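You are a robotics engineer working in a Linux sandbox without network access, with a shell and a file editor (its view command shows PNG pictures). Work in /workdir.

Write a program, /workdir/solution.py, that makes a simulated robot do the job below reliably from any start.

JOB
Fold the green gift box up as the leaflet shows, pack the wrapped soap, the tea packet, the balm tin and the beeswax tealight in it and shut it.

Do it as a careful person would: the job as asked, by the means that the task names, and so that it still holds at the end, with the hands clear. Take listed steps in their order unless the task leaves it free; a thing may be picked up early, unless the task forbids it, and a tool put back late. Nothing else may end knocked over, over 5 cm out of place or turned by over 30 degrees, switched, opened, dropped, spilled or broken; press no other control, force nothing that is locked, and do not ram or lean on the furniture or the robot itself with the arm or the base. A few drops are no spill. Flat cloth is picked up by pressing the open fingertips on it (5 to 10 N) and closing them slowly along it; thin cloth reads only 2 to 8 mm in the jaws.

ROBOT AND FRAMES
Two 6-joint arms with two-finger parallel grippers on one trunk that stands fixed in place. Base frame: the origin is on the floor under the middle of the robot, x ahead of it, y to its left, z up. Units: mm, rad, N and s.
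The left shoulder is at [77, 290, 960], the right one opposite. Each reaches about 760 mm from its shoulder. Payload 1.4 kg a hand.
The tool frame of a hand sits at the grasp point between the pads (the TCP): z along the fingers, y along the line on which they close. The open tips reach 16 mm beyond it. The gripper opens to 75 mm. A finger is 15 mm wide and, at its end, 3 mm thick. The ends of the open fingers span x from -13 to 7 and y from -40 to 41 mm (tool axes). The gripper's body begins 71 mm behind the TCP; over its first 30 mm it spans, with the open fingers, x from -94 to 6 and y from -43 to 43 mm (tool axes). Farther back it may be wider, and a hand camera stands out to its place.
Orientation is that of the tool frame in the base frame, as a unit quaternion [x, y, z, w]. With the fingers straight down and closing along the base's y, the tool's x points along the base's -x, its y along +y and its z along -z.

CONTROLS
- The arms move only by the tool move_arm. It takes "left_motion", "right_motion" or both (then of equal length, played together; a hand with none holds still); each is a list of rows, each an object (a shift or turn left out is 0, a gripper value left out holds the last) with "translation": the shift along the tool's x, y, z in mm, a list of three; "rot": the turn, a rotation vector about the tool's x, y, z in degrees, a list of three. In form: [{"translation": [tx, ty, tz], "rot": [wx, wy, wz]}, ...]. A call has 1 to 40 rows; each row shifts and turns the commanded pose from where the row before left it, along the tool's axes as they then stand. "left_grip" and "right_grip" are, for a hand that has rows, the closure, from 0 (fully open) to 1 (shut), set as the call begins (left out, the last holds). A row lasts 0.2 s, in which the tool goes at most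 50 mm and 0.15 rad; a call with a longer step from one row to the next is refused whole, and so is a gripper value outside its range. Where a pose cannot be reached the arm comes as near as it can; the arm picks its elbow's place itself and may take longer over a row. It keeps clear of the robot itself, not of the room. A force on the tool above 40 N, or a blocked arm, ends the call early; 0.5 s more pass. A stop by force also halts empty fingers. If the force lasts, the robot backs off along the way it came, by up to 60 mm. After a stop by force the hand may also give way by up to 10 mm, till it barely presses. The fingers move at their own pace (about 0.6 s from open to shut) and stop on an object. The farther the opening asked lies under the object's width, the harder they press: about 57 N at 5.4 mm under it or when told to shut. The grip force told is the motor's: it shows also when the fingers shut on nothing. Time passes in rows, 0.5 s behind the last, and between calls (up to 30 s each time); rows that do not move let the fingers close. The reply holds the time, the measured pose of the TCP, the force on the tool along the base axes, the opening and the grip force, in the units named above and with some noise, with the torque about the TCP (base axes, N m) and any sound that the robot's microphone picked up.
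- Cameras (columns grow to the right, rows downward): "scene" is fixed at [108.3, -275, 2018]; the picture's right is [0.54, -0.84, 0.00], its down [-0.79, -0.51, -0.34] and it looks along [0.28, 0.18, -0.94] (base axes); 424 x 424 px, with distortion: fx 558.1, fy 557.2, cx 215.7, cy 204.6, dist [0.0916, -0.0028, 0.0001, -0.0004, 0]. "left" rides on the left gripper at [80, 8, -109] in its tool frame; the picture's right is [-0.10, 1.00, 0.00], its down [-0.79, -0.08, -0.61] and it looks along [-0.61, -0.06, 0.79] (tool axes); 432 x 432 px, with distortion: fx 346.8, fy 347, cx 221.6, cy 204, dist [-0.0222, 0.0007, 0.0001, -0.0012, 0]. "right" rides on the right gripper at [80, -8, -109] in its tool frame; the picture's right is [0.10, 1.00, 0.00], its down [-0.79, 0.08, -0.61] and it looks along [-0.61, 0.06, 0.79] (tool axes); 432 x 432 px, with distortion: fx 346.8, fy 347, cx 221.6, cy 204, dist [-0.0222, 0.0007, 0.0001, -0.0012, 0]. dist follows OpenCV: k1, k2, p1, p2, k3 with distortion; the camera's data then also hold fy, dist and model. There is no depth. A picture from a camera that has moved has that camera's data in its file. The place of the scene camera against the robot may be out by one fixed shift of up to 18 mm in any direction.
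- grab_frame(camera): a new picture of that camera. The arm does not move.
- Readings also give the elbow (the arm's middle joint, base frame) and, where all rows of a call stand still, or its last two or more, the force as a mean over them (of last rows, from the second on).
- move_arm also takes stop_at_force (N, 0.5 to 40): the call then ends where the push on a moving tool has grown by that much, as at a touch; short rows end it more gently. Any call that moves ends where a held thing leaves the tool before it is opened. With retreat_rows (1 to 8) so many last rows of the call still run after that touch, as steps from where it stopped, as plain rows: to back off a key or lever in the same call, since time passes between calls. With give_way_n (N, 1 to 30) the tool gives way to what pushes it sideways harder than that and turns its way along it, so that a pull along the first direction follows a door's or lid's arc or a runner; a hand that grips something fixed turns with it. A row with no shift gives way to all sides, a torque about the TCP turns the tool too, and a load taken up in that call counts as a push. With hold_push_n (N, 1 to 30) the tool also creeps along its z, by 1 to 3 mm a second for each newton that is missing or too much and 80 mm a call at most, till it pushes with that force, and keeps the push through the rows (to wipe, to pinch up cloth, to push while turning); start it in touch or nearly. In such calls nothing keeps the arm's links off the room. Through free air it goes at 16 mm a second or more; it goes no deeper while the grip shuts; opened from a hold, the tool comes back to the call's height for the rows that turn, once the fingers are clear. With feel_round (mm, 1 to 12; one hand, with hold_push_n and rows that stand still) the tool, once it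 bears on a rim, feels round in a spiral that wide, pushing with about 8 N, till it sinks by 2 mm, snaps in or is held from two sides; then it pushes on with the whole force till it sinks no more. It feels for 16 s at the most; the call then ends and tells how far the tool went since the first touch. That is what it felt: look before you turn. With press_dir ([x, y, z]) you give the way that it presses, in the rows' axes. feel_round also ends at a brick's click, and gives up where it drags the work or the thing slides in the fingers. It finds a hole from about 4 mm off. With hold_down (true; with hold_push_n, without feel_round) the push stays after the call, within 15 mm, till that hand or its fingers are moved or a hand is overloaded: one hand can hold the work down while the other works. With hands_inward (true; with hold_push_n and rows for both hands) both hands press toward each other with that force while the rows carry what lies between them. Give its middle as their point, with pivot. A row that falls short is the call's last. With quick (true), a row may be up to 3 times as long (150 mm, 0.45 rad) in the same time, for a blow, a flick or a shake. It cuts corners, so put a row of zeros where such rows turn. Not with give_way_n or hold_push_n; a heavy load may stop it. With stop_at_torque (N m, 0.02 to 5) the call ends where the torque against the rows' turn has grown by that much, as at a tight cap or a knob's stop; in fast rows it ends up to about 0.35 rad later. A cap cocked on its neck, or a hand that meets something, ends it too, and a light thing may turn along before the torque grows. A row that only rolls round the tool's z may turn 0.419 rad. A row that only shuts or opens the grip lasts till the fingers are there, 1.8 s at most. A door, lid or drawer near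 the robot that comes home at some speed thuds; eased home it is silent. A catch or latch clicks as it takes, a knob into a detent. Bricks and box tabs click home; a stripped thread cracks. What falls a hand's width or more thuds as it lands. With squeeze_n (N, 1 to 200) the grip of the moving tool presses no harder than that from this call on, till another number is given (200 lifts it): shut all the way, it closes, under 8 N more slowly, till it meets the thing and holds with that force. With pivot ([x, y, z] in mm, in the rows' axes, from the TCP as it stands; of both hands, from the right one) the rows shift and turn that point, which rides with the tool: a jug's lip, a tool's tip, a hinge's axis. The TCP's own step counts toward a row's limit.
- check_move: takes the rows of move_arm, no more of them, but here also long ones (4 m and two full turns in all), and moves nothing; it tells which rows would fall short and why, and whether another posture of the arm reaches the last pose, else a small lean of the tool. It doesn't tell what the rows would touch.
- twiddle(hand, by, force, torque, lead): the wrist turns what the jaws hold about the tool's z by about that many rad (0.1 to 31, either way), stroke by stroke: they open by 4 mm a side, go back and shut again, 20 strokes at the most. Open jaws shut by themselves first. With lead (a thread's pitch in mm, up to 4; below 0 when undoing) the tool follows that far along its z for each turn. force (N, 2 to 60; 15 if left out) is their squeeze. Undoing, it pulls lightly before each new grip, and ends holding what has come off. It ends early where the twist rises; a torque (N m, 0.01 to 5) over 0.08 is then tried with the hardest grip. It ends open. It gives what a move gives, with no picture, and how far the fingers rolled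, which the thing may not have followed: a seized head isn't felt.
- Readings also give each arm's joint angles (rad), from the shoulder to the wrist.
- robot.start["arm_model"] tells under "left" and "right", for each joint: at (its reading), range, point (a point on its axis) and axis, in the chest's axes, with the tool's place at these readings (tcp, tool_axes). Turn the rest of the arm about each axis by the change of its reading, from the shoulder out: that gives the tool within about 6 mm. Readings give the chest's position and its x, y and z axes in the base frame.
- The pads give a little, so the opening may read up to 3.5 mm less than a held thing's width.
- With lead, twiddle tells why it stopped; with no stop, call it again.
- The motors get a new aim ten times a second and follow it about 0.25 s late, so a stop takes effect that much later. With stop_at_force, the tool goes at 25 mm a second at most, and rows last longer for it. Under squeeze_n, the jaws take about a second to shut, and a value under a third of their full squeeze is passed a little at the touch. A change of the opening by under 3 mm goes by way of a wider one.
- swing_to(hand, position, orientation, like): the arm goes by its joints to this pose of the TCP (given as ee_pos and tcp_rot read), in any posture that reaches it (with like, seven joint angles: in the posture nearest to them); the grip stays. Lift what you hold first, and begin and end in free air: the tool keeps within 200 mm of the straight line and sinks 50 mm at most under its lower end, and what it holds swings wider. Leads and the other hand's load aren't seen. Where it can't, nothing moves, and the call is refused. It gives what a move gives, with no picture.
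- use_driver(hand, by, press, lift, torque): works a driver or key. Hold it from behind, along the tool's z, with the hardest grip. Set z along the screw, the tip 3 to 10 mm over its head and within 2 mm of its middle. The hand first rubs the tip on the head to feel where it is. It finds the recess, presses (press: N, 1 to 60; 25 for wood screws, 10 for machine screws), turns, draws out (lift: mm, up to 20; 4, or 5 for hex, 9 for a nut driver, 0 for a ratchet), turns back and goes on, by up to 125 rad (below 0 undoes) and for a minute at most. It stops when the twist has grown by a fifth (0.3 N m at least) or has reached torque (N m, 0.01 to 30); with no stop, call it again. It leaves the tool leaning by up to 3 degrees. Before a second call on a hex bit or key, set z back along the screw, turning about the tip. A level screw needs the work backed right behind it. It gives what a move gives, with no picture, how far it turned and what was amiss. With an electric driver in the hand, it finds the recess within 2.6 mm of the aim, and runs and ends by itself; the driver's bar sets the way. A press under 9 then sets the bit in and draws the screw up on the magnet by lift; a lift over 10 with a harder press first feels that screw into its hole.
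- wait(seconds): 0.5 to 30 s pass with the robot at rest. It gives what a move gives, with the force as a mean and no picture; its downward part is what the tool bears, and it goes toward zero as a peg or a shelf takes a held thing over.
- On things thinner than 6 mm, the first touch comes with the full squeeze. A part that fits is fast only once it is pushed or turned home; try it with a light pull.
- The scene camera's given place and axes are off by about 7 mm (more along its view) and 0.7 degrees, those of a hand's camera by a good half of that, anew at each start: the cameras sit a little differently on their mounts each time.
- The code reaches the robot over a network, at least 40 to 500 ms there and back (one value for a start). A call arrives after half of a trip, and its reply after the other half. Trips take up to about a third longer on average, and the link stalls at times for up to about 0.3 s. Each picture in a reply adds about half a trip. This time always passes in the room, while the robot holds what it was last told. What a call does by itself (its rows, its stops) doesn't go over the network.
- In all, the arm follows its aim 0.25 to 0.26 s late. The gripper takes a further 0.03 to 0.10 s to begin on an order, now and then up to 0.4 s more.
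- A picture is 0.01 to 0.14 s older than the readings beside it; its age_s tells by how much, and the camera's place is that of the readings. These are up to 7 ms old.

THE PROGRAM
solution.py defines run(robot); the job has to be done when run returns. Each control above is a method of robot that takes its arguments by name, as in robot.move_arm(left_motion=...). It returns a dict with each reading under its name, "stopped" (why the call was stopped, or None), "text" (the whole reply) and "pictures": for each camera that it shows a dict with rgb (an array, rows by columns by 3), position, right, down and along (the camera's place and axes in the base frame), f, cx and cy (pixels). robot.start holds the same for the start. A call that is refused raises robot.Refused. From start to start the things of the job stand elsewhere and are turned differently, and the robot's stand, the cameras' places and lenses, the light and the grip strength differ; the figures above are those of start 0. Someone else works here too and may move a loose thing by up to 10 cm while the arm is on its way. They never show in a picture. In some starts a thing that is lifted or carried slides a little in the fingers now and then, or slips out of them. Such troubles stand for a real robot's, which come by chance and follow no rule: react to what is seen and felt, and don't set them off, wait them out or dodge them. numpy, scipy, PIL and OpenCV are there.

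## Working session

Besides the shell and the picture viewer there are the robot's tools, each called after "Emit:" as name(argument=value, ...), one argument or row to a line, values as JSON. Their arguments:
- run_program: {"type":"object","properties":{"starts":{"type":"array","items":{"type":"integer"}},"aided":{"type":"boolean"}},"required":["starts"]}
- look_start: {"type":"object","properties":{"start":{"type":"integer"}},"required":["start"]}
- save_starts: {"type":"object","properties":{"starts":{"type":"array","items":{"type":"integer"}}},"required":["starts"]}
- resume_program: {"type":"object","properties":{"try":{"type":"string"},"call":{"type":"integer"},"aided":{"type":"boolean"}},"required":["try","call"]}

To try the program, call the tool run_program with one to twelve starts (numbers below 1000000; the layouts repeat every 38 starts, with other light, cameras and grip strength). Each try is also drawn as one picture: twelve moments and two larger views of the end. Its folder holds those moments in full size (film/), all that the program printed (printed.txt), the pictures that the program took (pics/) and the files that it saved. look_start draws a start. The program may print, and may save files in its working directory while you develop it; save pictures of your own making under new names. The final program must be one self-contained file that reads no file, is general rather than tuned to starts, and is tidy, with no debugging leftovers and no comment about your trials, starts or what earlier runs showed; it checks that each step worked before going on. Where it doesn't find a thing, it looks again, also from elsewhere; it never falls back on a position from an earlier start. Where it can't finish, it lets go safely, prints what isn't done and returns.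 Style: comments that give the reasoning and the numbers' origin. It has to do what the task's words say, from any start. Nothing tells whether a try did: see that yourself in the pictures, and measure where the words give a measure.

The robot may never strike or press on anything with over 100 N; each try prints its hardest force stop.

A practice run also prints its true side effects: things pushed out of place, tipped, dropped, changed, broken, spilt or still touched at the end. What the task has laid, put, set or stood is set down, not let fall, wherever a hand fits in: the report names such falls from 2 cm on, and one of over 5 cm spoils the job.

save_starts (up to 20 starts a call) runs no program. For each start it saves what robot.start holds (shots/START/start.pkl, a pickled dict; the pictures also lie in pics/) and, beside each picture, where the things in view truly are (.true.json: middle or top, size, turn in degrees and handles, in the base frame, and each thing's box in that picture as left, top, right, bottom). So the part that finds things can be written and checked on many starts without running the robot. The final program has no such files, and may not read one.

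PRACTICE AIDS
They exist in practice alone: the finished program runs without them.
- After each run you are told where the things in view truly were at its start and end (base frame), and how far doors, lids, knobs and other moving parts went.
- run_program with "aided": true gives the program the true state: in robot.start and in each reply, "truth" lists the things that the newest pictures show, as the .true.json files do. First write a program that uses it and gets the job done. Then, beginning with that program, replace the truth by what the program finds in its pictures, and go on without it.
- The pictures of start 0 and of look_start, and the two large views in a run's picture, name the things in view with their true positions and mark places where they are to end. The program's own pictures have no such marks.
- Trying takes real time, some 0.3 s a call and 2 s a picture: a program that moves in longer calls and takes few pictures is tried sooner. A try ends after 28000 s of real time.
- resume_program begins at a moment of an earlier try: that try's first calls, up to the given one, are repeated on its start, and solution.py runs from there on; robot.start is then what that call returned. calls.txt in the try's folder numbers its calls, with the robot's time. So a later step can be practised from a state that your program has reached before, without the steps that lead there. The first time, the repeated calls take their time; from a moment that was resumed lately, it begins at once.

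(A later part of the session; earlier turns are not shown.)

```bash
cd /workdir; sed -n 1,330p src/i_fold.py
```

```text
# ---------------------------------------------------------------- folding

# A crease that has been bent to an angle springs back to 0.62 of what lay beyond 13 degrees.
# So each panel is folded well past the upright, and then stands by itself.
def rest_angle(bent_to):
    return 0.62 * (bent_to - 13)


# For each kind of panel: its length from the crease, the moment at which that
# crease yields (N mm), and where along the crease a hand may work.
FOLDS = {'side': (49.6, 170, (0, -35, 35)), 'wing': (42, 150, (0, -15, 15)), 'flap': (41.5, 120, (0, -35, 35)),
         'top': (55.3, 220, (0,)), 'front': (50.5, 230, (0,))}
FLIPS = (1, -1)  # the two ways round that the hand can be


def straddle(out, flip, lean, tilt):
    """Fingers down and closing along `out`; lean turns the tool about that line, tilt lifts the outer finger."""
    upright = np.column_stack([cross(EZ, flip * out), flip * out, -EZ])
    return turn(cross(out, EZ) * tilt * DEG) @ turn(out * lean * DEG) @ upright


def hold_spots(box, name):
    """Where the card can be held down while a panel is worked, as (need, x, y, z).

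    The need (N) keeps the box from sliding, at a friction of 0.5, and from lifting behind the finger.
    """
    if name.startswith('wing'):
        spots = [(18, -32 * PANELS[name][2][0], y) for y in (140, 165, 195, 225)]
    elif name == 'flap':
        spots = [(16, x, y) for x in (-35, 0, 35) for y in (130, 150, 170)]
    elif name.startswith('side'):
        spots = [(18, x, y) for x in (-45, 0, 45) for y in (-50, 0, 50)] + [(23, 0, 95), (23, 0, -95)]
    elif name == 'top':
        spots = [(15, 0, 0), (15, 0, 25), (18, 0, 95), (20, 0, 140)]
    elif name == 'front':
        spots = [(17, x, y) for x in (-35, 0, 35) for y in (-10, 5, 20)]
    elif name == 'inner':
        spots = [(14, 0, 30), (18, 0, 95), (19, 0, 110)]
    elif name == 'back':
        spots = [(1100 / (69 + y), x, y) for x in (-20, 0, 20) for y in (-20, -5, 10)]
    elif is_locked(box):
        return [(10, x, -65, 53) for x in (-50, 0, 50)] + [(10, x, -20, CARD) for x in (-40, 40)]
    else:
        spots = [(10, 0, y) for y in (10, 95, -95, 170, 220)]
    return [(*spot, CARD) for spot in spots if lies_flat(box, spot[2])]


def lies_flat(box, y):
    """Whether the card's middle strip lies on the table at y."""
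    return all(box.angles[name] < 6 for name, beyond in (('front', y < -69), ('back', y > 69), ('lid', y > 118)) if beyond)


class PanelStep(Step):
    """A step that turns a panel about a crease that lies on the table."""

    def __init__(self, box, name):
        super().__init__(box, name)
        self.length, self.moment, self.spots = FOLDS[name.rstrip('+-')]
        self.crease, self.out, self.along = self.box.crease(name)
        self.start = self.box.bend(name)

    def axes_and_corner(self, flip, lean, tilt):
        return straddle(self.out, flip, lean, tilt), low_corner(straddle(self.out, flip, lean, 0))


class Lever(PanelStep):
    """Lever a flat panel up with one hand: one fingertip pins the card, the other grips the panel's edge and rises."""

    def __init__(self, box, name):
        super().__init__(box, name)
        self.opening, play = (75, 4.5) if self.length > 45 else (70, 6.5)
        self.pin = self.crease * [1, 1, 0] - self.out * (self.opening + 1.5 - self.length * cos(self.start) - play)
        self.result = {name: 17}
        self.footing = [self.pin]
        # The hand's tilt in each stroke. Two take a panel far enough for a fingertip to fit under it.
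        self.tops = (22, 28)
        ways = list(product(self.spots, FLIPS, (0, 15, -15, 25, -25, 35, -35)))
        keys = [[self.pose(way, 0), self.pose(way, self.tops[-1], opening=62), self.pose(way, 0, 50)] for way in ways]
        self.work = Part(ways, [0.1 * abs(lean) + 0.05 * abs(spot) for spot, _, lean in ways], keys, 70,
                         self.box.cloud([name]), need=24)

    def pose(self, way, tilt, height=0, force=0, opening=None):
        spot, flip, lean = way
        axes, corner = self.axes_and_corner(flip, lean, tilt)
        point = [corner, -flip * ((opening or self.opening) / 2 + 1.5), 16]
        return Pose(self.pin + self.along * spot + EZ * (CARD + height), axes, point, -EZ * force)

    def perform(self, rig, plan):
        way = plan.way
        level = -np.arcsin(CARD / self.opening) / DEG - 0.3  # both tips down: one on the card, one on the table
        hand, _ = self.take_up(rig, plan, self.pose(way, level, 50), self.opening)
        hand.glide(self.pose(way, level, 8))
        hand.settle(self.pose(way, level, 6))
        state = (level, 24, self.opening)  # tilt, force, opening
        hand.play([self.pose(way, level, height) for height in (4, 2, 0, -2, -3)]
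                  + [self.pose(way, level, 0, 24 * share) for share in (0.25, 0.5, 0.75, 1, 1)])

        def rock(tilt, force=24, opening=None, grip=None, pace=3, **options):
            nonlocal state
            goal = (tilt, force, opening or hand.arm.opening)
            steps = blend(state, goal, int(max(3, abs(tilt - state[0]) / pace)))
            hand.play([self.pose(way, tilt, 0, force, opening) for tilt, force, opening in steps], grip, **options)
            state = goal
            dbg_at(rig, 'rock %.0f op %.1f pin %s' % (tilt, hand.arm.opening, hand.where(self.pose(way, 0, opening=hand.arm.opening).point) - self.pose(way, 0).place), self.name)  #DBG

        # Take the weight off the outer finger, or friction keeps it from closing.
        for _ in range(4):
            pin = self.pose(way, level).point + [0, way[1] * 1.5, 0]
            lever = hand.arm.where(ZERO) - hand.arm.where(pin)
            if (hand.arm.torque + cross(lever, hand.arm.force) / 1000) @ rig.box.axes @ self.along < 0.6:
                break
            level += 0.5
            rock(level)
        for stroke, top in enumerate(self.tops, 1):
            rock(level, opening=hand.arm.opening - 6, grip=0, squeeze_n=13)
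            rock(level)
            rock(top)
            slipped = hand.arm.opening < self.length - 6
            state = (top, 24, hand.arm.opening)
            rock(top, opening=self.opening, grip=self.opening, squeeze_n=200)
            if slipped or stroke == len(self.tops):
                break
            rock(level, 20, pace=4)
            crept = hand.where(self.pose(way, level).point) - self.pose(way, level).place
            self.pin = self.pin + 0.7 * crept * [1, 1, 0]
        hand.play([self.pose(way, top, 0, 24 * share) for share in (0.6, 0.3, 0)]
                  + [self.pose(way, top, height) for height in (10, 30, 50, 70)])


class Overfold(PanelStep):
    """Push a panel up and over with the shut fingertips, while the other hand holds the card down."""

    def __init__(self, box, name, end):
        super().__init__(box, name)
        self.end, self.flat = end, self.start < 7
        self.depth = min(11 if self.start < 45 else 17, self.length * sin(self.start) - 1)  # of the fingertips below the panel's edge
        self.before = self.tip(self.start, self.depth) + [14, 1]
        kin = ['front', 'top', 'inner', 'tab+', 'tab-'] if name in ('top', 'front') else [name]
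        self.result = {name: rest_angle(end)}
        if name == 'top':
            self.result = {'front': box.angles['front'], 'top': rest_angle(end)}
        elif name == 'front':
            self.result['top'] = 72
        elif name.startswith('side'):  # its ears catch on the base as it goes over
            self.result.update({ear + name[-1]: box.angles[ear + name[-1]] or -15 for ear in ('front ear', 'back ear')})
        if self.flat:
            self.footing = [self.crease + self.out * (self.length + 20) + self.along * spot for spot in self.spots]
        angles = [self.start, max(self.start, 60), min(100, end), end]
        ways = list(product(self.spots, FLIPS, (0, 15, -15, 30, -30), (-10, -3, 4, 10) if self.flat else (-20, -10, -3, 6)))
        places = [self.before + [0, 50], self.before] + [self.tip(angle, self.depth) for angle in angles[1:]]
        # Fingertips that lean in over a flat panel tend to ride up its edge.
        costs = [0.04 * abs(spot) + 0.1 * abs(lean) + 0.2 * abs(tilt + 5) + 6 * (self.flat and tilt < -3) for spot, _, lean, tilt in ways]
        self.work = Part(ways, costs, [[self.pose(way, place) for place in places] for way in ways], 0, self.box.cloud(kin),
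                         shortlist=60, last_push=(EZ * cos(end) - self.out * sin(end)) * self.resistance(end))
        self.help = holding(hold_spots(box, name), np.vstack([self.box.bent({name: angle}).cloud() for angle in angles]))

    def resistance(self, angle):
        """The force (N) that turns the panel on. From 134 degrees a side's ears bear on the card beneath, and must bend too."""
        return self.moment / self.length + self.name.startswith('side') * np.interp(angle, (134, 148), (0, 10))

    def tip(self, angle, depth):
        """Where the fingertips are, out from the crease and above it, with the panel at an angle."""
        if angle <= 90:
            return np.array([self.length * cos(angle) + 1, self.length * sin(angle) - depth])
        return (self.length - max(11, depth - (angle - 90) / 8)) * np.array([cos(angle - 2.5), sin(angle - 2.5)])

    def pose(self, way, place, force=ZERO):
        spot, flip, lean, tilt = way
        axes, corner = self.axes_and_corner(flip, lean, tilt)
        return Pose(self.crease + self.along * spot + self.out * place[0] + EZ * place[1], axes, [corner, -2 * flip, 16], force)

    def slant(self, way, spots):
        """How far the line from a hold to the panel's edge runs askew."""
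        line = self.crease + self.along * way[0] + self.out * self.length - spots
        return line @ self.along / (line @ self.out)

    def mismatch(self, way, other_ways):
        # The box swivels about a hold that is out of line with the push.
        return 60 * np.maximum(0, np.abs(self.slant(way, np.array([spot for spot, _ in other_ways]))) - 0.12)

    def perform(self, rig, plan):
        way, start, depth = plan.way, self.start, self.depth
        outward = self.out + self.along * self.slant(way, np.array(plan.other_way[0]))

        def radial(angle):
            return outward * cos(angle) + EZ * sin(angle)

        hand, hold = self.take_up(rig, plan, self.pose(way, self.before + [0, 50]), 0)
        hand.glide(self.pose(way, self.before + [0, 4]))
        hand.settle(self.pose(way, self.before + [0, 3]), 2.5)
        if self.flat:
            if not any(self.raise_edge(hand, way, radial) for _ in range(3)):
                raise Trouble('the fingers slip off the edge of the ' + self.name)
            start, depth = 13, self.length * sin(13) - 1

        def along_panel(angle):
            """While the panel is low, only a push toward its crease keeps the fingertips under it."""
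            return 4.5 * np.clip((85 - angle) / 45, 0, 1)

        def push(angle):
            # The crease is a spring until it is back where it was bent to before.
            across = self.resistance(angle) * min(1, (angle - start) / (0.6 * start + 10))
            return self.pose(way, self.tip(angle, depth), radial(angle + 90) * across - radial(angle) * along_panel(angle))

        hand.glide(self.pose(way, self.tip(start, depth)), 5)
        poses = [self.pose(way, self.tip(start, depth), -self.out * along_panel(start) * share) for share in (0.3, 0.7, 1, 1)]
        angle = start
        for goal in sorted({min(goal, self.end) for goal in (65, 100, 130, 180) if goal > start}):
            hand.play(poses + [push(a) for a in blend(angle, goal, int((goal - angle) / (7 if angle < 130 else 4)) + 1)])
            angle, poses = goal, []
            if angle > 70:
                hand.settle(push(angle), *((1.5, 4) if angle == self.end else (4, 1)))
            dbg_at(rig, 'push %d %s' % (angle, hand.where(push(angle).point) - push(angle).place), self.name)  #DBG
        # Follow the panel back as it springs, so that it does not flick the box about.
        hand.untrim()
        rest = self.tip(angle - 70, depth)
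        hand.play([self.pose(way, self.tip(angle - back, depth), radial(angle - back + 90) * self.resistance(angle - 1.5 * back) * max(0, 1 - back / 50))
                   for back in (3, 8, *range(15, 70, 10))] + [self.pose(way, rest + step) for step in ([10, 8], [18, 25], [24, 45])])
        hold.release()

    def raise_edge(self, hand, way, radial):
        """Press on a flat panel's edge, and take it up by friction until it stays open enough to get under."""
        # A crease takes a set only beyond 13 degrees, and at the wall's top three of them share the bend.
        length, (top, enough) = self.length, (62, 54) if self.name == 'top' else (40, 28)
        lift = self.moment / length
        squeeze = max(6.5, lift / 0.7 + 1)  # the pads hold on card at a friction of about 0.8

        def tip():
            offset = hand.where(self.pose(way, ZERO).point) - self.crease
            return np.array([offset @ self.out, offset[2]])

        def lifting(angle, share=1):
            force = radial(angle + 90) * lift * min(1, angle / (top - 15)) - radial(angle) * (squeeze + 0.5 * (angle < 8))
            return self.pose(way, self.tip(angle, 1.5) + felt, force * share)

        # The fingertip slides in along the table, so part of the push goes into friction at first.
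        approach = ((8, 0.15), (5, 0.4), (2, 0.6), (1, 0.8), (1, 1), (1, 1), (1, 1))
        hand.play([self.pose(way, [length + 10, z]) for z in (1, -1, -3)]
                  + [self.pose(way, [length + gap, -1.5], -EZ * 3 - radial(0) * (squeeze + 0.5) * share) for gap, share in approach])
        felt = np.array([np.clip(tip()[0] - length - 1, -5, 3), 0])  # where the edge truly is
        for angles in ((0, 3, 6, 10, 14, 18, 22, 22), [*range(26, top + 1, 4), top], *([top + more] * 2 for more in (6, 12, 18, 24))):
            hand.play([lifting(angle) for angle in angles])
            angle = angles[-1]
            # Without the edge to stop it, the push carries the fingertip 15 mm and more toward the crease.
            held = np.linalg.norm(tip() - felt) > length - 8
            dbg_at(hand.rig, 'edge %.1f lifted %s %s' % (felt[0], tip() - felt, held), 'front', 'top', 'inner', self.name)  #DBG
            if not held or heading(tip() - felt) > enough:
                break
        angle = min(angle, top)
        edge = self.tip(angle, 1.5)
        away = self.pose(way, edge + [22, 3])
        hand.play([lifting(angle, share) for share in (0.6, 0.3, 0)]
                  + [self.pose(way, edge + [10, 3]), away] + away.line_to(self.pose(way, [length + 12, 3]), 10))
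        hand.settle(self.pose(way, [length + 12, 2]), 2)
        return held


class FoldEar(Step):
    """Pinch an ear of a standing side from above, and swing it in about its upright crease."""

    def __init__(self, box, name, end):
        super().__init__(box, name)
        self.side, self.start, self.end = PANELS[name][0], box.angles[name], end
        self.result = {self.side: box.angles[self.side], name: rest_angle(end - 3)}
        angles = np.linspace(self.start, end, 6)
        ways = list(product(FLIPS, (0, 12, 24, 36, -12, -24), (-45, -10, 10, 25)))
        keys = [[self.pose(way, self.start, 50), *(self.pose(way, angle) for angle in angles), self.pose(way, 85, 50)] for way in ways]
        # Jaws that come down askew of the ear are apt to land on it.
        costs = [0.1 * abs(lean) + np.interp(ahead - self.start, (0, 35, 70), (0, 3, 18)) for _, lean, ahead in ways]
        self.work = Part(ways, costs, keys, 20, self.box.cloud([name]))
        self.help = holding(hold_spots(box, name), np.vstack([self.box.bent({name: angle}).cloud() for angle in angles]))

    def pose(self, way, angle, back=0):
        """lean is within the ear's plane; to spare the wrist's range, the hand may begin turned ahead of the ear."""
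        flip, lean, ahead = way
        up, out = EX * PANELS[self.side][2][0], EY * PANELS[self.name][2][1]
        axes, origin = self.box.bent({self.side: 88, self.name: angle}).frame(self.name)
        fingers, across = -(up * cos(lean) + out * sin(lean)), flip * (out * cos(lean) - up * sin(lean))
        tool = spin(up[0] * out[1] * max(ahead - angle, 0)) @ axes @ np.column_stack([across, cross(fingers, across), fingers])
        pinch = up * 116 + out * (111 if flip > 0 else 102) + EZ * CARD / 2
        return Pose(origin + axes @ pinch - tool[:, 2] * back, tool)

    def perform(self, rig, plan):
        way, angle = plan.way, self.start
        hand, hold = self.take_up(rig, plan, self.pose(way, angle, 50), 45 + 0.4 * max(way[2] - angle, 0))
        hand.settle(self.pose(way, angle, 35), 3)
        hand.glide(self.pose(way, angle), 10)
        hand.settle(self.pose(way, angle), 2)
        if not 1 < hand.pinch(self.pose(way, angle), 40) < 6:
            raise Trouble('the %s is not in the fingers' % self.name)
        for goal in (45, 90, self.end):
            if goal > angle + 10:
                hand.play([self.pose(way, a) for a in blend(angle, goal, int((goal - angle) / 6) + 1)])
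                angle = goal
                hand.settle(self.pose(way, angle), 3, 2 if angle == self.end else 1)
        dbg_at(rig, 'swung', self.name, self.side)  #DBG
        hand.untrim()
        hand.play([self.pose(way, a) for a in np.arange(angle - 6, 87, -6)])
        hand.play([self.pose(way, 88, back) for back in (0, 0, 0, 10, 25, 45, 60)], 22, squeeze_n=200)
        hold.release()


class RollIn(PanelStep):
    """Stand the front wall up, roll the inner wall down over the ears, and squeeze its tabs into the slots.

    One open hand does it all: its outer finger backs the front wall, its inner one works the inner wall.
    """

    TILT = 40  # brings the inner finger over the inner wall's edge, which stands out level

    def __init__(self, box):
        super().__init__(box, 'front')
        self.result = LOCKED
        self.before = self.tip(self.start) + [24, 0]
        ways = list(product(FLIPS, (0, 15, -15, 25, -25)))
        places = [self.before + [0, 70], self.before, self.tip(self.start), self.tip(60), self.tip(90)]
        keys = [[self.pose(way, place) for place in places] + [self.pose(way, [2, 12], 0)] for way in ways]
        self.work = Part(ways, [0.1 * abs(lean) for _, lean in ways], keys, 50, self.box.cloud(family('front')))
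        self.help = holding(hold_spots(box, 'inner'), self.box.cloud())

    def tip(self, angle):
        """The outer fingertip against the front wall, a little under its top."""
        height = np.interp(angle, [min(self.start, 80), 90], [self.length * sin(min(self.start, 60)) - 8, 38])
        return np.array([(height * cos(angle) + 1.5) / sin(angle), height])

    def pose(self, way, place, tilt=TILT, opening=JAWS, force=ZERO):
        axes, corner = self.axes_and_corner(*way, -tilt)
        return Pose(self.crease + self.out * place[0] + EZ * place[1], axes, [corner, way[0] * opening / 2, 16], force)
```

```bash
cd /workdir; sed -n 330,600p src/i_fold.py
```

```text
    def perform(self, rig, plan):
        way = plan.way

        def push(angle):
            share = (angle - self.start) / max(90 - self.start, 1)
            return self.pose(way, self.tip(angle), force=(-self.out - EZ * (angle - self.start) / 100) * 6.5 * share)

        rig.expected = {'front': 52, 'top': 90}  # until the tabs are home
        hand, hold = self.take_up(rig, plan, self.pose(way, self.before + [0, 70]), JAWS)
        hand.glide(self.pose(way, self.before))
        hand.settle(self.pose(way, self.before), 2.5)
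        hand.glide(self.pose(way, self.tip(self.start)), 5)
        hand.play([push(angle) for angle in blend(self.start, 90, 8)])
        hand.settle(push(90), 2)
        dbg_at(rig, 'upright', 'front', 'top', 'inner', 'front ear+', 'front ear-', 'side+', 'side-')  #DBG
        try:
            self.press_down(hand, way)
            clicked = any(self.squeeze(hand, way) for _ in range(4))
        except Trouble:
            # Half open, the jaws would wedge the two walls between them, and lift the box as they leave.
            hand.untrim()
            hand.play([self.pose(way, [5, 30], 10, opening) for opening in blend(hand.arm.opening, JAWS, 4)], JAWS, squeeze_n=200)
            raise
        # Walls that have been squeezed a dozen times and stay together were home already.
        if clicked or rig.tried[self.label] > 2:
            rig.box, rig.expected = rig.box.bent(LOCKED), {}
        else:
            rig.expected = {'front': 89, 'top': 90}
        hand.play([self.pose(way, [9.5, z], 0, 25) for z in (25, 45, 70, 90)])
        hold.release()

    def press_down(self, hand, way):
        """Turn the inner wall down with the inner fingertip, till it is steep enough for the jaws to shut on it."""
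        def inner_tip():
            return hand.where([0, -way[0] * hand.arm.opening / 2, 16])[2] - self.crease[2]

        # With the jaws at 36 mm the inner finger lies on the inner wall, with leverage to spare.
        width, height = 36, self.tip(90)[1]
        hand.play([self.pose(way, [1, height], self.TILT, JAWS + (width - JAWS) * f, -self.out * 6.5 - EZ * 2)
                   for f in (0.2, 0.55, 0.9, 1, 1)], width)
        if hand.arm.opening > width + 4:
            raise Trouble('the inner wall has caught between the fingers')
        if hand.where([0, way[0] * width / 2, 16])[1] < self.crease[1] - 10:
            raise Trouble('the front wall has fallen back')
        hand.untrim()
        force, tilt, last = 3, self.TILT, inner_tip()
        for _ in range(12):
            force, tilt = min(force + 2.5, 18), max(0, tilt - 8)
            aim = np.clip(last - 12 - width * sin(tilt), 12, height)
            # When the wall gives, the hand drops to its command; that must not lie under the table.
            aim = max(aim, hand.sag(self.pose(way, [1, aim], tilt, width, -EZ * force)) - 2)
            hand.play([self.pose(way, [1, aim], tilt, width, -self.out * 3 - EZ * force)] * 3)
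            gave, last = inner_tip() < last - 4, inner_tip()
            force -= 2.5 * gave  # no harder while it gives
            dbg_at(hand.rig, 'down %.0f N aim %.0f tip %.0f' % (force, aim, last), 'front', 'top', 'inner', 'front ear+', 'front ear-')  #DBG
            # With the fingertip 31 mm up the wall slopes by 35 degrees, which just does.
            if last < 19 or last < 31 and not gave and force > 7:
                return
        raise Trouble('the inner wall does not go down')

    def squeeze(self, hand, way):
        """Press the two walls together, 9 mm thick, and draw the inner one down. True if the tabs click home."""
        clicks, width = hand.rig.clicks, hand.arm.opening
        hand.play([self.pose(way, [1.5, 13], 0, width + (9 - width) * f) for f in (0.15, 0.4, 0.65, 0.9, 1, 1)], 0, squeeze_n=25)
        # The tabs scrape over the floor, which takes the full squeeze; that needs two seconds to build up.
        hand.play([self.pose(way, [1.5, 13], 0, 9)] * 12, 0, squeeze_n=200)
        dbg_at(hand.rig, 'squeezed %.1f %.0f N' % (hand.arm.opening, hand.rig.reply[hand.name + '_grip_force']), 'front', 'top', 'inner')  #DBG
        for squeeze, pushes in ((20, (4, 8, 12, 12)), (8, (12, 12, 12, 12, 8, 4, 0))):
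            hand.play([self.pose(way, [1.5, 13], 0, 9, -EZ * push) for push in pushes], 0, squeeze_n=squeeze)
            dbg_at(hand.rig, 'drawn %.1f %.0f N z %.0f' % (hand.arm.opening, hand.rig.reply[hand.name + '_grip_force'], hand.where(TIP)[2]), 'front', 'top', 'inner')  #DBG
        hand.play([self.pose(way, [1.5 + 8 * f, 13], 0, 9 + 16 * f) for f in (0.5, 1, 1)], 25, squeeze_n=200)
        dbg_at(hand.rig, 'opened', 'front', 'top', 'inner')  #DBG
        return hand.rig.clicks > clicks


LEANS = list(product(FLIPS, (0, 15, -15, 30, -30)))


def outside(box, name, y, **angles):
    """The middle of a panel's outer face at y of the blank, with these creases bent."""
    return box.bent(angles).on(name, [0, y, -1])


class StandBack(Step):
    """Lift the lid by its flap, go under it with the shut fingers, and push the back wall upright."""

    def __init__(self, box):
        super().__init__(box, 'back')
        self.back, self.lid = box.angles['back'], box.angles['lid']
        self.flat = self.back + self.lid < 14
        self.result = {'back': 42, 'lid': 5}
        keys = [[self.under(way, 0, 90), self.under(way, 0), self.under(way, 0.5), self.under(way, 1)]
                + [self.at_flap(way, 0, 40), self.at_flap(way, 1)] * self.flat for way in LEANS]
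        self.work = Part(LEANS, [0.1 * abs(lean) for _, lean in LEANS], keys, 0, self.box.cloud(family('back')))
        self.help = holding(hold_spots(box, 'back'), np.vstack([self.box.bent(self.raised(f)).cloud() for f in (0, 0.5, 1)]))

    def raised(self, f):
        back, lid = (10, 8) if self.flat else (self.back, self.lid)
        return {'back': back + (93 - back) * f, 'lid': lid + (20 - lid) * min(1, 2 * f)}

    def under(self, way, f, away=0, force=ZERO):
        place = outside(self.box, 'lid', 165 - 25 * min(1, 2 * f), **self.raised(f)) + (EY + 0.1 * EZ) * away
        return Pose(place, straddle(EY, *way, 10 * f - 62), force=force)

    def at_flap(self, way, f, away=0, force=ZERO):
        place = outside(self.box, 'flap', 256, back=self.back + (32 - self.back) * f, lid=self.lid + (20 - self.lid) * f)
        return Pose(place + EY * away, straddle(EY, *way, -55), force=force)

    def perform(self, rig, plan):
        way = plan.way
        first = self.at_flap(way, 0, 45) if self.flat else self.under(way, 0, 160)
        hand, hold = self.take_up(rig, plan, first.moved(EZ * 50), 0)
        hand.glide(first)
        if self.flat:
            def lifting(f):
                along, up = EY * cos(52 * f) + EZ * sin(52 * f), EZ * cos(52 * f) - EY * sin(52 * f)
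                return self.at_flap(way, f, 0, up * 1.5 * min(1, 4 * f) - along * 3.5)

            # Once lifted, the lid stays some 25 mm off the table at its end.
            hand.settle(self.at_flap(way, 0, 40), 2.5)
            hand.glide(self.at_flap(way, 0), 8)
            hand.play([lifting(f) for f in [*np.linspace(0, 1, 14), 1, 1]])
            dbg_at(rig, 'lifted', 'back', 'lid', 'flap')  #DBG
            hand.play([lifting(f) for f in (0.85, 0.7, 0.55, 0.45)] + [self.at_flap(way, 0.4, away) for away in (10, 25, 45)])
            hand.glide(self.under(way, 0, 125))
            dbg_at(rig, 'behind', 'back', 'lid', 'flap')  #DBG

        def push(f):
            return self.under(way, f, 0, (EZ * (1 - f) - EY * (0.3 + f)) * 3)

        hand.glide(self.under(way, 0, 70))
        hand.play([self.under(way, 0.25 * f, (70 + 30 * f) * (1 - f)) for f in np.linspace(0, 1, 9)]
                  + [push(f) for f in blend(0.25, 1, 14)])
        hand.settle(push(1), 3, 2)
        dbg_at(rig, 'up', 'back', 'lid', 'flap')  #DBG
        hand.untrim()
        hand.play([self.under(way, f) for f in (0.85, 0.7, 0.55, 0.45)] + [self.under(way, 0.4, away) for away in (20, 45, 70, 100)])
        hold.release()


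class Shut(Step):
    """One open hand brings the lid over from behind; the other braces the box and tucks the flap in."""

    AJAR = 61  # with the lid at this angle, the flap's edge clears the front wall as it is folded under
    meetings = ((0, 3, 0), (1, 4, 0))

    def __init__(self, box):
        super().__init__(box, 'lid')
        self.back, self.lid, self.flap = (box.angles[name] for name in ('back', 'lid', 'flap'))
        self.result = {'back': 90, 'lid': 92, 'flap': 86}
        costs, cloud = [0.2 * abs(lean) for _, lean in LEANS], ZERO[None]
        self.work = Part(LEANS, costs, [[self.behind(way, self.back, self.lid, 85, 48, away=away) for away in (50, 0)]
                                        + [self.behind(way, 90, 15, 85, 48)] + [self.astride(way, lid) for lid in (63, 76, 90)]
                                        for way in LEANS], JAWS, cloud)
        self.help = Part(LEANS, costs, [[self.tuck(way, *key) for key in ((-55, 58, 4), (-53, 40, 12), (-71, 45, 35), (-105, 80, 0))]
                                        for way in LEANS], 0, cloud)

    def behind(self, way, back, lid, reach, tilt, forward=0, down=0, brace=0, away=0):
        """The upper fingertip on the lid, reach mm from its crease; the lower one may push the back wall with brace."""
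        place = outside(self.box, 'lid', 118 + reach, back=back, lid=lid) + (EY + 0.3 * EZ) * away
        return Pose(place, straddle(EY, *way, -tilt), [0, -way[0] * 38.5, 16], -EY * forward - EZ * down,
                    (np.array([0, way[0] * 37.5, 16]), -EY * brace))

    def astride(self, way, lid, down=3.5, brace=0):
        """The upper fingertip on the lid, and the lower one behind the upright back wall, 39 mm up."""
        def span(reach):
            return outside(self.box, 'lid', 118 + reach, back=90, lid=lid) - [0, 71, 39]

        reach = brentq(lambda r: np.linalg.norm(span(r)) - 76, 40, 90)
        return self.behind(way, 90, lid, reach, np.arctan2(span(reach)[2], -span(reach)[1]) / DEG, 0, down, brace)

    def tuck(self, way, y, z, tilt, push=0, down=0):
        return Pose([0, y, z], straddle(EY, *way, tilt), [0, way[0] * 3, 16], EY * push - EZ * down)

    def flap_edge(self, flap):
        """y and z for fingertips that reach well below the flap's edge, but pass over the front wall (53 mm high)."""
        y, z = outside(self.box, 'flap', 287.5, back=90, lid=self.AJAR, flap=flap)[1:]
        return y, max(z - 24, np.interp(y, (-68, -56), (60, 56)))

    def perform(self, rig, plan):
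        way, front = plan.way, plan.other_way
        start = self.behind(way, self.back, self.lid, 85, 48, away=50)
        goals = {plan.hand: start.moved(EZ * 20), OTHER[plan.hand]: self.tuck(front, -100, 80, 35)}
        rig.travel({name: goal.within(rig.box) for name, goal in goals.items()}, {plan.hand: JAWS, OTHER[plan.hand]: 0})
        confirm_box(rig, OTHER[plan.hand])
        closer, tucker = (Hand(rig, name, rig.box) for name in goals)

        def both(steps):
            play_together(dict(zip((closer, tucker), zip(*steps))))
            dbg_at(rig, 'upper %s tuck %s' % (closer.where([0, -way[0] * 38.5, 16])[1:], tucker.where([0, front[0] * 3, 16])[1:]), 'back', 'lid', 'flap')  #DBG

        def tuck_flap(first):
            """Fold the flap under from an angle, and guide it down behind the front wall. True if it has got there."""
            def folding(flap):
                force, f = min(6, 2 + (flap - first) / 7), (flap - first) / (108 - first)
                return self.astride(way, self.AJAR, 2.5, force), self.tuck(front, *self.flap_edge(flap), 4 * f, force)

            y, z = self.flap_edge(first)
            settle_together({closer: self.astride(way, self.AJAR, 2.5), tucker: self.tuck(front, y - 16, z, 0)}, 2, 3)
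            both([(self.astride(way, self.AJAR, 2.5, force), self.tuck(front, y - gap, z, 0, force))
                  for gap, force in ((12, 0), (8, 0), (4, 1), (1, 2))])
            both([folding(flap) for flap in blend(first, (first + 108) / 2, 5)])
            both([folding(flap) for flap in blend((first + 108) / 2, 108, 5)])
            settle_together(dict(zip((closer, tucker), folding(108))), 2, 3)
            both([(self.astride(way, lid, down, 5), self.tuck(front, y, z, tilt, 5, 1))
                  for lid, down, y, z, tilt in blend((self.AJAR, 3, *self.flap_edge(108), 4), (75, 7, -52, 36, 12), 7)])
            # From behind the back wall it is 124 mm to fingers just inside the front wall, and 134 or more to fingers outside it.
            _, y, z = tucker.where([0, front[0] * 3, 16])
            dbg('  span %.0f' % (closer.where([0, way[0] * 37.5, 16])[1] - y))  #DBG
            return closer.where([0, way[0] * 37.5, 16])[1] - y < 129.5 and z < 49

        tucker.glide(self.tuck(front, -76, 45, 35))
        tucker.settle(self.tuck(front, -72, 45, 35), 2)
        closer.glide(self.behind(way, self.back, self.lid, 85, 48))
        # The back wall comes up against the ears, and then the lid folds over; the front is braced meanwhile.
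        both([(self.behind(way, back, lid, 85, 48, 1.5 * f, 1.5 * f), self.tuck(front, -71, 45, 35, f))
              for back, lid, f in blend((self.back, self.lid, 0), (90, 15, 1), 10)])
        both([(self.behind(way, 90, lid, reach, tilt, 2, down), self.tuck(front, -71, 45, 35, 2))
              for lid, reach, tilt, down in blend((15, 85, 48, 2), (42, 72, 42, 3.5), 7)])
        tucker.untrim()
        both([(self.behind(way, 90, 42, 72, 42, forward, 3.5), self.tuck(front, y, z, tilt))
              for forward, y, z, tilt in blend((1, -71, 45, 35), (0, -115, 70, 25), 4)])
        both([(self.astride(way, lid, 2.5), self.tuck(front, -115, 68, tilt)) for lid, tilt in blend((45, 25), (self.AJAR, 0), 6)])
        # A lid that has been creased and let go catches its wings on the back ears, so the hand stays on it between tries.
        for first in (self.flap, 50, 45):
            if tuck_flap(first):
                break
            closer.untrim()
            tucker.untrim()
            y = tucker.where([0, front[0] * 3, 16])[1]
            both([(self.astride(way, lid, 2), self.tuck(front, y, z, 12)) for lid, z in blend((73, 40), (56, 66), 6)])
            both([(self.astride(way, 56, 2), self.tuck(front, y, 68, tilt)) for y, tilt in blend((y, 12), (-115, 0), 6)])
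        else:
            raise Trouble('the flap does not go in behind the front wall')
        # The fingers slip out as the lid comes home.
        both([(self.astride(way, lid, down, force), self.tuck(front, y, z, 12, force))
              for lid, down, force, y, z in blend((75, 9, 5, -52, 36), (82, 13, 2, -57, 50), 5)])
        both([(self.astride(way, lid, 13, force), self.tuck(front, y, z, 12))
              for lid, force, y, z in blend((82, 2, -57, 50), (86, 0, -100, 90), 5)])
        closer.untrim()
        closer.play([self.astride(way, 90, down) for down in (12, 12, 12, 8, 4, 0)]
                    + [self.astride(way, 90).moved((EZ + EY / 3) * z) for z in (5, 12, 25, 45, 70, 100)])


class PressLid(Step):
    """The flap rubs on the front wall, and may leave the lid a little ajar; a press near its edge takes it home."""

    def __init__(self, box):
        super().__init__(box, 'lid')
        self.result = {'back': 88, 'lid': 93}
        self.work = holding([(14, x, y, 48) for x in (-30, 0, 30) for y in (-35, -20)], self.box.cloud())

    def perform(self, rig, plan):
        self.take_up(rig, plan, Hold(rig, plan.hand, plan.way).pose(50), 0)
        hand = Hold(rig, plan.hand, plan.way, 15)
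        hand.press()
        dbg_at(rig, 'pressed %s' % hand.where(hand.corner), 'back', 'lid', 'flap')  #DBG
        hand.release()
```

```bash
cd /workdir; cat src/k_carry.py src/l_job.py
```

```text
# ---------------------------------------------------------------- carrying the gifts

GRIP = np.array([-2, 0, 9.0])  # the pads' point that holds a gift
GRIP_LEANS = np.array([10, 0, -11, -22, -32, -40, -45, -49])  # at -22 the flared fingers stand straightest
GRIP_AXES = np.array([straddle(EX, 1, lean, 0) for lean in GRIP_LEANS])

# Places on the box's floor, in the order of packing. They leave room for the
# fingers in between, and for the wings and the flap along the walls.
BERTHS = {'tea packet': (-31, 32), 'soap': (-31, -21), 'balm tin': (38, 30), 'tealight': (38, -24)}
FLOOR_LOW, FLOOR_HIGH = np.array([-72, -48]), np.array([72, 60])

Carry = namedtuple('Carry', 'score hand across pick_axes place_axes goal')


def grip_height(axes):
    """How high up a gift is held, so that the fingertips' lowest corner stays 3.5 mm off the table."""
    return 3.5 - 7 * axes[..., 2, 2] + np.maximum(-8 * axes[..., 2, 0], 2 * axes[..., 2, 0])


def grips(rig, hand, gift, across, spare, walls):
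    """For each lean, the best margin with which a hand holds a gift where it lies, and the tool's axes for that.

    The jaws close across the gift or along it, and open by spare (mm) beyond it.
    """
    arm = rig.arms[hand]
    turns = range(0, 360, 20) if gift.round else (90 * across, 90 * across + 180)
    axes = np.array([spin(gift.yaw + yaw) @ GRIP_AXES for yaw in turns])
    p = gift.p + EZ * grip_height(axes)[..., None] - axes @ GRIP
    _, slack, points, _ = arm.solve(p, axes)
    # The hand also has to rise from there; and a nearly straight arm follows small corrections badly.
    slack = np.min([slack] + [arm.solve(p + shift, axes)[1] for shift in (EZ * 70, unit(gift.p - arm.origin) * 14)], 0)
    balls = arm.balls(p, axes, points, min(2 * gift.half[across] + spare, JAWS))
    gaps = np.min([walls.query(balls[..., :3] + EZ * lift, distance_upper_bound=55)[0] for lift in (0, 40, 80, 120)], 0)
    body = np.nonzero(~ENDS)[0]
    gaps[..., body] = np.minimum(gaps[..., body], balls[..., body, 2] - TABLE - 3)
    # The balls overstate the thin fingertips by about 4 mm.
    others = [other for other in rig.gifts.values() if other.name != gift.name]
    idle = rig.arms[OTHER[hand]]
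    idle = idle.balls_at(idle.target(ASIDE[idle.hand])[:6], 0)
    apart = Step.gaps(balls.reshape(-1, *idle.shape), idle).reshape(slack.shape) - 40
    margins = np.min([(slack - 0.08) * 120, apart, (gaps - balls[..., 3]).min(-1), rig.clearance(balls, others) + 4], 0)
    best = (worth(margins) + np.minimum(slack, 0.6)).argmax(0)
    return margins[best, range(len(best))], axes[best, range(len(best))]


def plan_carries(rig, gift, goals):
    """The best way to carry a gift to each of some goals. It stays level, so the hand keeps its lean."""
    cloud = rig.box.cloud()
    walls = cKDTree(np.vstack([cloud[cloud[:, 2] > TABLE + 8], ZERO]))
    carries = [Carry(NO_PLAN.score, None, 0, None, None, goal) for goal in goals]
    for hand, across in product(HANDS, range(2 - gift.round)):
        picks, pick_axes = grips(rig, hand, gift, across, 24, walls)
        costs = 0.08 * np.abs(GRIP_LEANS + 11) + 4 * rig.tried[gift.name, hand, across]
        for k, goal in enumerate(goals):
            if (worth(picks) - costs).max() > carries[k].score:
                places, place_axes = grips(rig, hand, goal, across, 8, walls)
                scores = worth(np.minimum(picks, places)) + 0.1 * worth(np.maximum(picks, places)) - costs
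                lean = scores.argmax()
                if scores[lean] > carries[k].score:
                    carries[k] = Carry(scores[lean], hand, across, pick_axes[lean], place_axes[lean], goal)
    return carries


def gap_to_gifts(rig, gift):
    outline = gift.corners()[:24]
    return min([other.side_distance(outline).min() for other in rig.gifts.values() if other.name != gift.name], default=99)


def berth(box, name, shift=(0, 0)):
    return Gift(name, box.at(*np.add(BERTHS[name], shift), CARD), box.yaw)


def plan_packing(rig, gift):
    """The best carry to the gift's berth, or a little beside it if the others have not landed on theirs."""
    carries = []
    shifts = list(product((0, -5, 5), repeat=2))
    goals = [berth(rig.box, gift.name, shift) for shift in shifts]
    for shift, carry in zip(shifts, plan_carries(rig, gift, goals)):
        outline = rig.box.local(carry.goal.corners())[:, :2]
        margin = min(gap_to_gifts(rig, carry.goal) - 4, (outline - FLOOR_LOW).min(), (FLOOR_HIGH - outline).min())
        carries.append(carry._replace(score=carry.score + min(margin, 3) - 0.1 * np.hypot(*shift)))
    return max(carries, key=lambda carry: carry.score)


def park(rig, name, keep_off, to_pack=False):
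    """Set a gift down on free table, well off some points. False if there is no such place.

    With to_pack, the place is to be easy to pack from. The job then hangs on this move, so the safety margins may be used up.
    """
    floor = NO_PLAN.score if to_pack else WORST
    nearest = cKDTree(np.vstack([keep_off, ground_of([rig.box])])[:, :2])

    def value(spot):
        gaps = nearest.query(spot.p[:2])[0], rig.room.distance(spot.p[None])[0], gap_to_gifts(rig, spot)
        radius = np.linalg.norm(spot.half - spot.corner) + spot.corner
        if min(np.subtract(gaps, (radius + 30, radius + 15, 18))) < 0:
            return -np.inf
        x, y, _ = rig.box.local(spot.p)
        in_lane = abs(x) < 80 and 0 < y < 480 and rig.box.angles['back'] < 33  # a hand must get under the lid from there
        return np.minimum(gaps, (110 if to_pack else 170, 120, 45)) @ (0.1, 0.1, 0.3) - 0.015 * np.linalg.norm(spot.p - gift.p) - 6 * in_lane

    for _ in range(3):
        gift, options = rig.gifts[name], []
        spots = table_grid((rig.room.near + 45, rig.room.right + 45), (640, 520), 35).reshape(-1, 3)
        values = {spot: value(spot) for spot in (Gift(name, p) for p in spots)}
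        for spot in sorted(values, key=values.get, reverse=True)[:150]:
            if values[spot] == -np.inf or len(options) > (30 if gift.round else 120):
                break
            goals = [Gift(name, spot.p, yaw) for yaw in range(0, 1 if gift.round else 180, 30)]
            options += [(min(carry.score, 8) + values[spot], carry) for carry in plan_carries(rig, gift, goals) if carry.score > floor]
        options.sort(key=lambda option: -option[0])
        if to_pack:
            options = [(value + 2 * min(plan_packing(rig, carry.goal).score, 0), carry) for value, carry in options[:40]]
        if not options:
            return False
        if carry_gift(rig, max(options, key=lambda option: option[0])[1]):
            return True
    raise Trouble('the %s could not be moved aside' % name)


def carry_gift(rig, carry):
    """Take a gift to its goal and see it there. False if it was not where it had been."""
    goal, name = carry.goal, carry.goal.name
    hand, gift, width = Hand(rig, carry.hand), rig.gifts[name], 2 * goal.half[carry.across]
    dbg('carry', name, '%.0f' % carry.score, carry.hand, carry.across, gift.p[:2], '->', goal.p[:2], round(goal.yaw))  #DBG

    def taking(lift):
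        return Pose(gift.p + EZ * (grip_height(axes) + lift), axes, GRIP)

    axes = carry.pick_axes
    rig.travel({**ASIDE, carry.hand: taking(48)}, {carry.hand: min(width + 24, JAWS)})
    just_seen = rig.tried.pop(('still there', name), False)
    seen = confirm_gift(rig, carry.hand, gift) or just_seen and gift
    if not seen:
        # A wall of the box may hide it from this hand; then the look from above has to do.
        seek_gift(rig, name, gift.p)
        rig.tried['still there', name] = np.linalg.norm(rig.gifts[name].p - gift.p) < 8
        return False
    gift, axes = seen, spin((seen.yaw - gift.yaw) * (not gift.round)) @ axes
    hand.glide(taking(25))
    for tolerance in (1.5, 1.5, 2, 3, 5, 7):  # an outstretched arm overshoots, so less is asked of it each time
        hand.settle(taking(22), tolerance, 1)
    if np.linalg.norm(hand.where(GRIP) - taking(22).place) > 8:
        rig.tried[name, carry.hand, carry.across] += 1
        raise Trouble('the hand does not come to rest over the ' + name)
    hand.glide(taking(0), 6)
    hand.settle(taking(0), 2, 2)
    if abs(hand.pinch(taking(0), 20) - width + 1) > 5:
        dbg_gift(rig, name, 'missed %.1f' % hand.arm.opening, hand.where(GRIP))  #DBG
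        rig.tried[name, carry.hand, carry.across] += 1
        rig.let_go()
        seek_gift(rig, name, gift.p)
        return False
    dbg_gift(rig, name, 'gripped %.1f' % hand.arm.opening, hand.where(GRIP))  #DBG
    # The jaws have centred the gift between them; the other two ways it stays as it lay.
    pose = hand.arm.pose()
    foot = (gift.p - pose.p) @ pose.axes * [1, 0, 1]
    hand.arm.load = (rig.gifts.pop(name).corners() - gift.p) @ pose.axes + foot
    place_axes = carry.place_axes @ axes.T @ pose.axes

    def setting(lift):
        return Pose(goal.p + EZ * lift, place_axes, foot)

    try:
        hand.play([taking(lift) for lift in (4, 12, 24, 38)])
        rig.travel({carry.hand: setting(72 if goal.p[2] > TABLE else 35)})
        if goal.p[2] > TABLE:
            hand.settle(setting(68), 2.5)
            just_checked = rig.tried.pop(('taken back', name), False)
            if not just_checked and not spot_box(rig, carry.hand, [Gift(name, hand.where(foot), goal.yaw)]):
                print('The box does not show under the %s, which goes back to where it lay.' % name)
                rig.tried['taken back', name] = True
                goal, place_axes = gift, pose.axes
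                rig.travel({carry.hand: setting(35)})
        hand.glide(setting(26), 10)
        hand.settle(setting(24))
        hand.glide(setting(0), 5)
        hand.settle(setting(-1.5), 2, 2)
    except Trouble as trouble:
        print('Carrying the %s: %s' % (name, trouble))
        last = hand.where(foot)
        put_down(rig, hand, foot)
        seek_gift(rig, name, last * [1, 1, 0] + EZ * TABLE)
        return False
    dbg_gift(rig, name, 'down %.1f' % hand.arm.opening, hand.where(foot))  #DBG
    hand.play([setting(-1)] * 4, min(width + 8, JAWS), squeeze_n=200)
    hand.arm.load = np.zeros((0, 3))
    hand.untrim()
    hand.play([setting(lift) for lift in (3, 9, 18, 30, 42)])
    rig.gifts[name] = goal
    seen = confirm_gift(rig, carry.hand, goal)
    hand.play([setting(lift) for lift in (58, 75)])
    if not seen:
        seek_gift(rig, name, goal.p)
    dbg_gift(rig, name, 'left', rig.gifts[name].p)  #DBG
    if goal is gift:
        check_box(rig)
    return goal is not gift


def put_down(rig, hand, foot):
    """After a mishap: lower what the hand may still hold till it rests, and let go."""
    if hand.arm.opening > 25:
        start = hand.arm.pose()
        try:
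            hand.glide(start.moved(EZ * (TABLE - hand.where(foot)[2])), 6)
        except Trouble:
            pass  # it has come to rest on something
    hand.arm.load = np.zeros((0, 3))
    rig.let_go()

# ---------------------------------------------------------------- the job

MOST_TRIES = 6


def next_fold(box, tried):
    """The leaflet's next step that the box still needs before it is packed, or None."""
    def tries(name):
        return tried['Overfold', name] + tried['FoldEar', name]

    def short(name, wanted, enough):
        return box.bend(name) < (wanted if tries(name) < 2 else enough)

    def farther(name, angle):
        return angle + 4 * min(tries(name), 2)

    def stand(name, angle):
        """A flat panel is first levered open, so that a fingertip can get under it."""
        if box.bend(name) < 9 and tried['Lever', name] < 3 + tries(name):
            return Lever(box, name)
        return Overfold(box, name, farther(name, angle))

    if box.angles['front'] < 25:
        for mark in '+-':
            # A side that leans out jams the inner wall with its ear, and cannot be bent farther once the ears are in.
            if max(box.angles['front ear' + mark], box.angles['back ear' + mark]) < 35 and short('side' + mark, 83, 79):
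                return stand('side' + mark, 155)
        for ear in ('front ear+', 'front ear-'):
            if short(ear, 80, 72):
                return FoldEar(box, ear, farther(ear, 160))
    for ear in ('back ear+', 'back ear-'):
        if box.angles['back'] < 25 and short(ear, 85, 76):
            return FoldEar(box, ear, farther(ear, 165))
    if not is_locked(box):
        if box.angles['front'] < 25 and short('top', 70, 55):
            return Overfold(box, 'top', farther('top', 155))
        return Overfold(box, 'front', farther('front', 90)) if box.angles['front'] < 35 else RollIn(box)
    if box.angles['back'] < 25:
        for wing in ('wing+', 'wing-'):
            if short(wing, 84, 78):
                return stand(wing, 158)
        if short('flap', 52, 44):
            return stand('flap', 114)
    return StandBack(box) if box.angles['back'] < 33 else None


def steps_from(step):
    """A step and those that should follow it."""
    steps, box, tried = [step], step.box, Counter()
    while steps[-1].name != 'lid' and len(steps) < 24:
        box = box.bent(steps[-1].result)
        tried[steps[-1].label] = 2
        steps.append(next_fold(box, tried) or Shut(box))
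    return steps


def make_room(rig, step):
    """Plan a step; while it does not fit, move the box, or the gifts that are in its way."""
    shifts, stuck = 0, False
    for rounds_left in range(5, -1, -1):
        plan = step.plan(rig, [rig.box], rig.loose_gifts())
        dbg('plan', *step.label, '%.0f' % plan.score, plan[1:4])  #DBG
        if plan.score > GOOD or not rounds_left:
            break
        free = step.plan(rig, [rig.box], [])
        gifts = gifts_under(rig, free)
        floor = WORST if stuck else GOOD if free.score > GOOD else max(free.score + 3, WORST)
        # One shift of the box is less work than moving two gifts.
        crowded = stuck or len(gifts) > 1 and not shifts
        place = shifts < 3 and (free.score <= GOOD or crowded) and best_place(rig, steps_from(step), floor)
        if place:
            shift_box(rig, place)
            shifts, stuck = shifts + 1, False
        elif gifts and not stuck:
            low = free.balls[free.balls[..., 2] - free.balls[..., 3] < TABLE + 40][:, :3]
            stuck = not all(park(rig, gift.name, low) for gift in gifts)
        else:
            break
    if plan.score < WORST:
        raise Trouble('there is no room for the hands at the ' + step.name)
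    return plan


def work(rig, step):
    """Do a step, and see what came of it."""
    if rig.tried[step.label] >= MOST_TRIES:
        raise GiveUp('the %s does not stay folded' % step.name)
    plan = make_room(rig, step)
    rig.tried.update([step.label, (step.label, plan.hand, plan.way)])
    rig.expected = step.result
    step.perform(rig, plan)
    check_box(rig)


def pack(rig, name):
    carry = plan_packing(rig, rig.gifts[name])
    dbg('pack', name, '%.0f' % carry.score)  #DBG
    rig.tried[name] += 1
    if rig.tried[name] > MOST_TRIES:
        raise GiveUp('the %s does not get into the box' % name)
    if carry.score > GOOD or carry.score > WORST and rig.tried[name] > 2:
        carry_gift(rig, carry)
    elif not park(rig, name, np.zeros((0, 3)), to_pack=True):
        raise Trouble('there is no way to move the ' + name)


def advance(rig):
    """Do the next thing that the job needs. False when there is none."""
    dbg_save(rig)  #DBG
    if is_shut(rig.box):
        presses = rig.tried['PressLid', 'lid']
        if presses and lid_slope(rig.box) < 2 + presses:  # the fit reads a level lid within about 2 degrees
            return False
        work(rig, PressLid(rig.box))
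        return True
    fold = next_fold(rig.box, rig.tried)
    waiting = [name for name in BERTHS if not rig.is_packed(rig.gifts[name])]
    if fold:
        work(rig, fold)
    elif waiting and not rig.tried['packing place']:
        rig.tried['packing place'] += 1
        shift_box(rig, packing_place(rig))
    elif waiting:
        pack(rig, waiting[0])
    else:
        work(rig, Shut(rig.box))
    return True


def recover(rig):
    """Get the hands clear, and find out how things now stand."""
    rig.let_go()
    check_box(rig)
    for name in GIFT_SHAPES:
        if name not in rig.gifts:
            seek_gift(rig, name)


def do_job(rig):
    mishaps, shaken = 0, False
    while True:
        try:
            if shaken:
                recover(rig)
            shaken = False
            if not advance(rig):
                return
        except Trouble as trouble:
            print('Trouble:', trouble)
            mishaps, shaken = mishaps + 1, True
            if mishaps > 12:
                raise GiveUp(trouble) from None


def run(robot):
    rig = Rig(robot)
    try:
        get_bearings(rig)
        do_job(rig)
        print('The box is folded, packed and shut.')
    except (Trouble, GiveUp) as reason:
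        print('Not done:', reason)
        rig.let_go()
    try:
        rig.travel(HOME)
    except Trouble as trouble:
        print('The hands stay where they are:', trouble)
```

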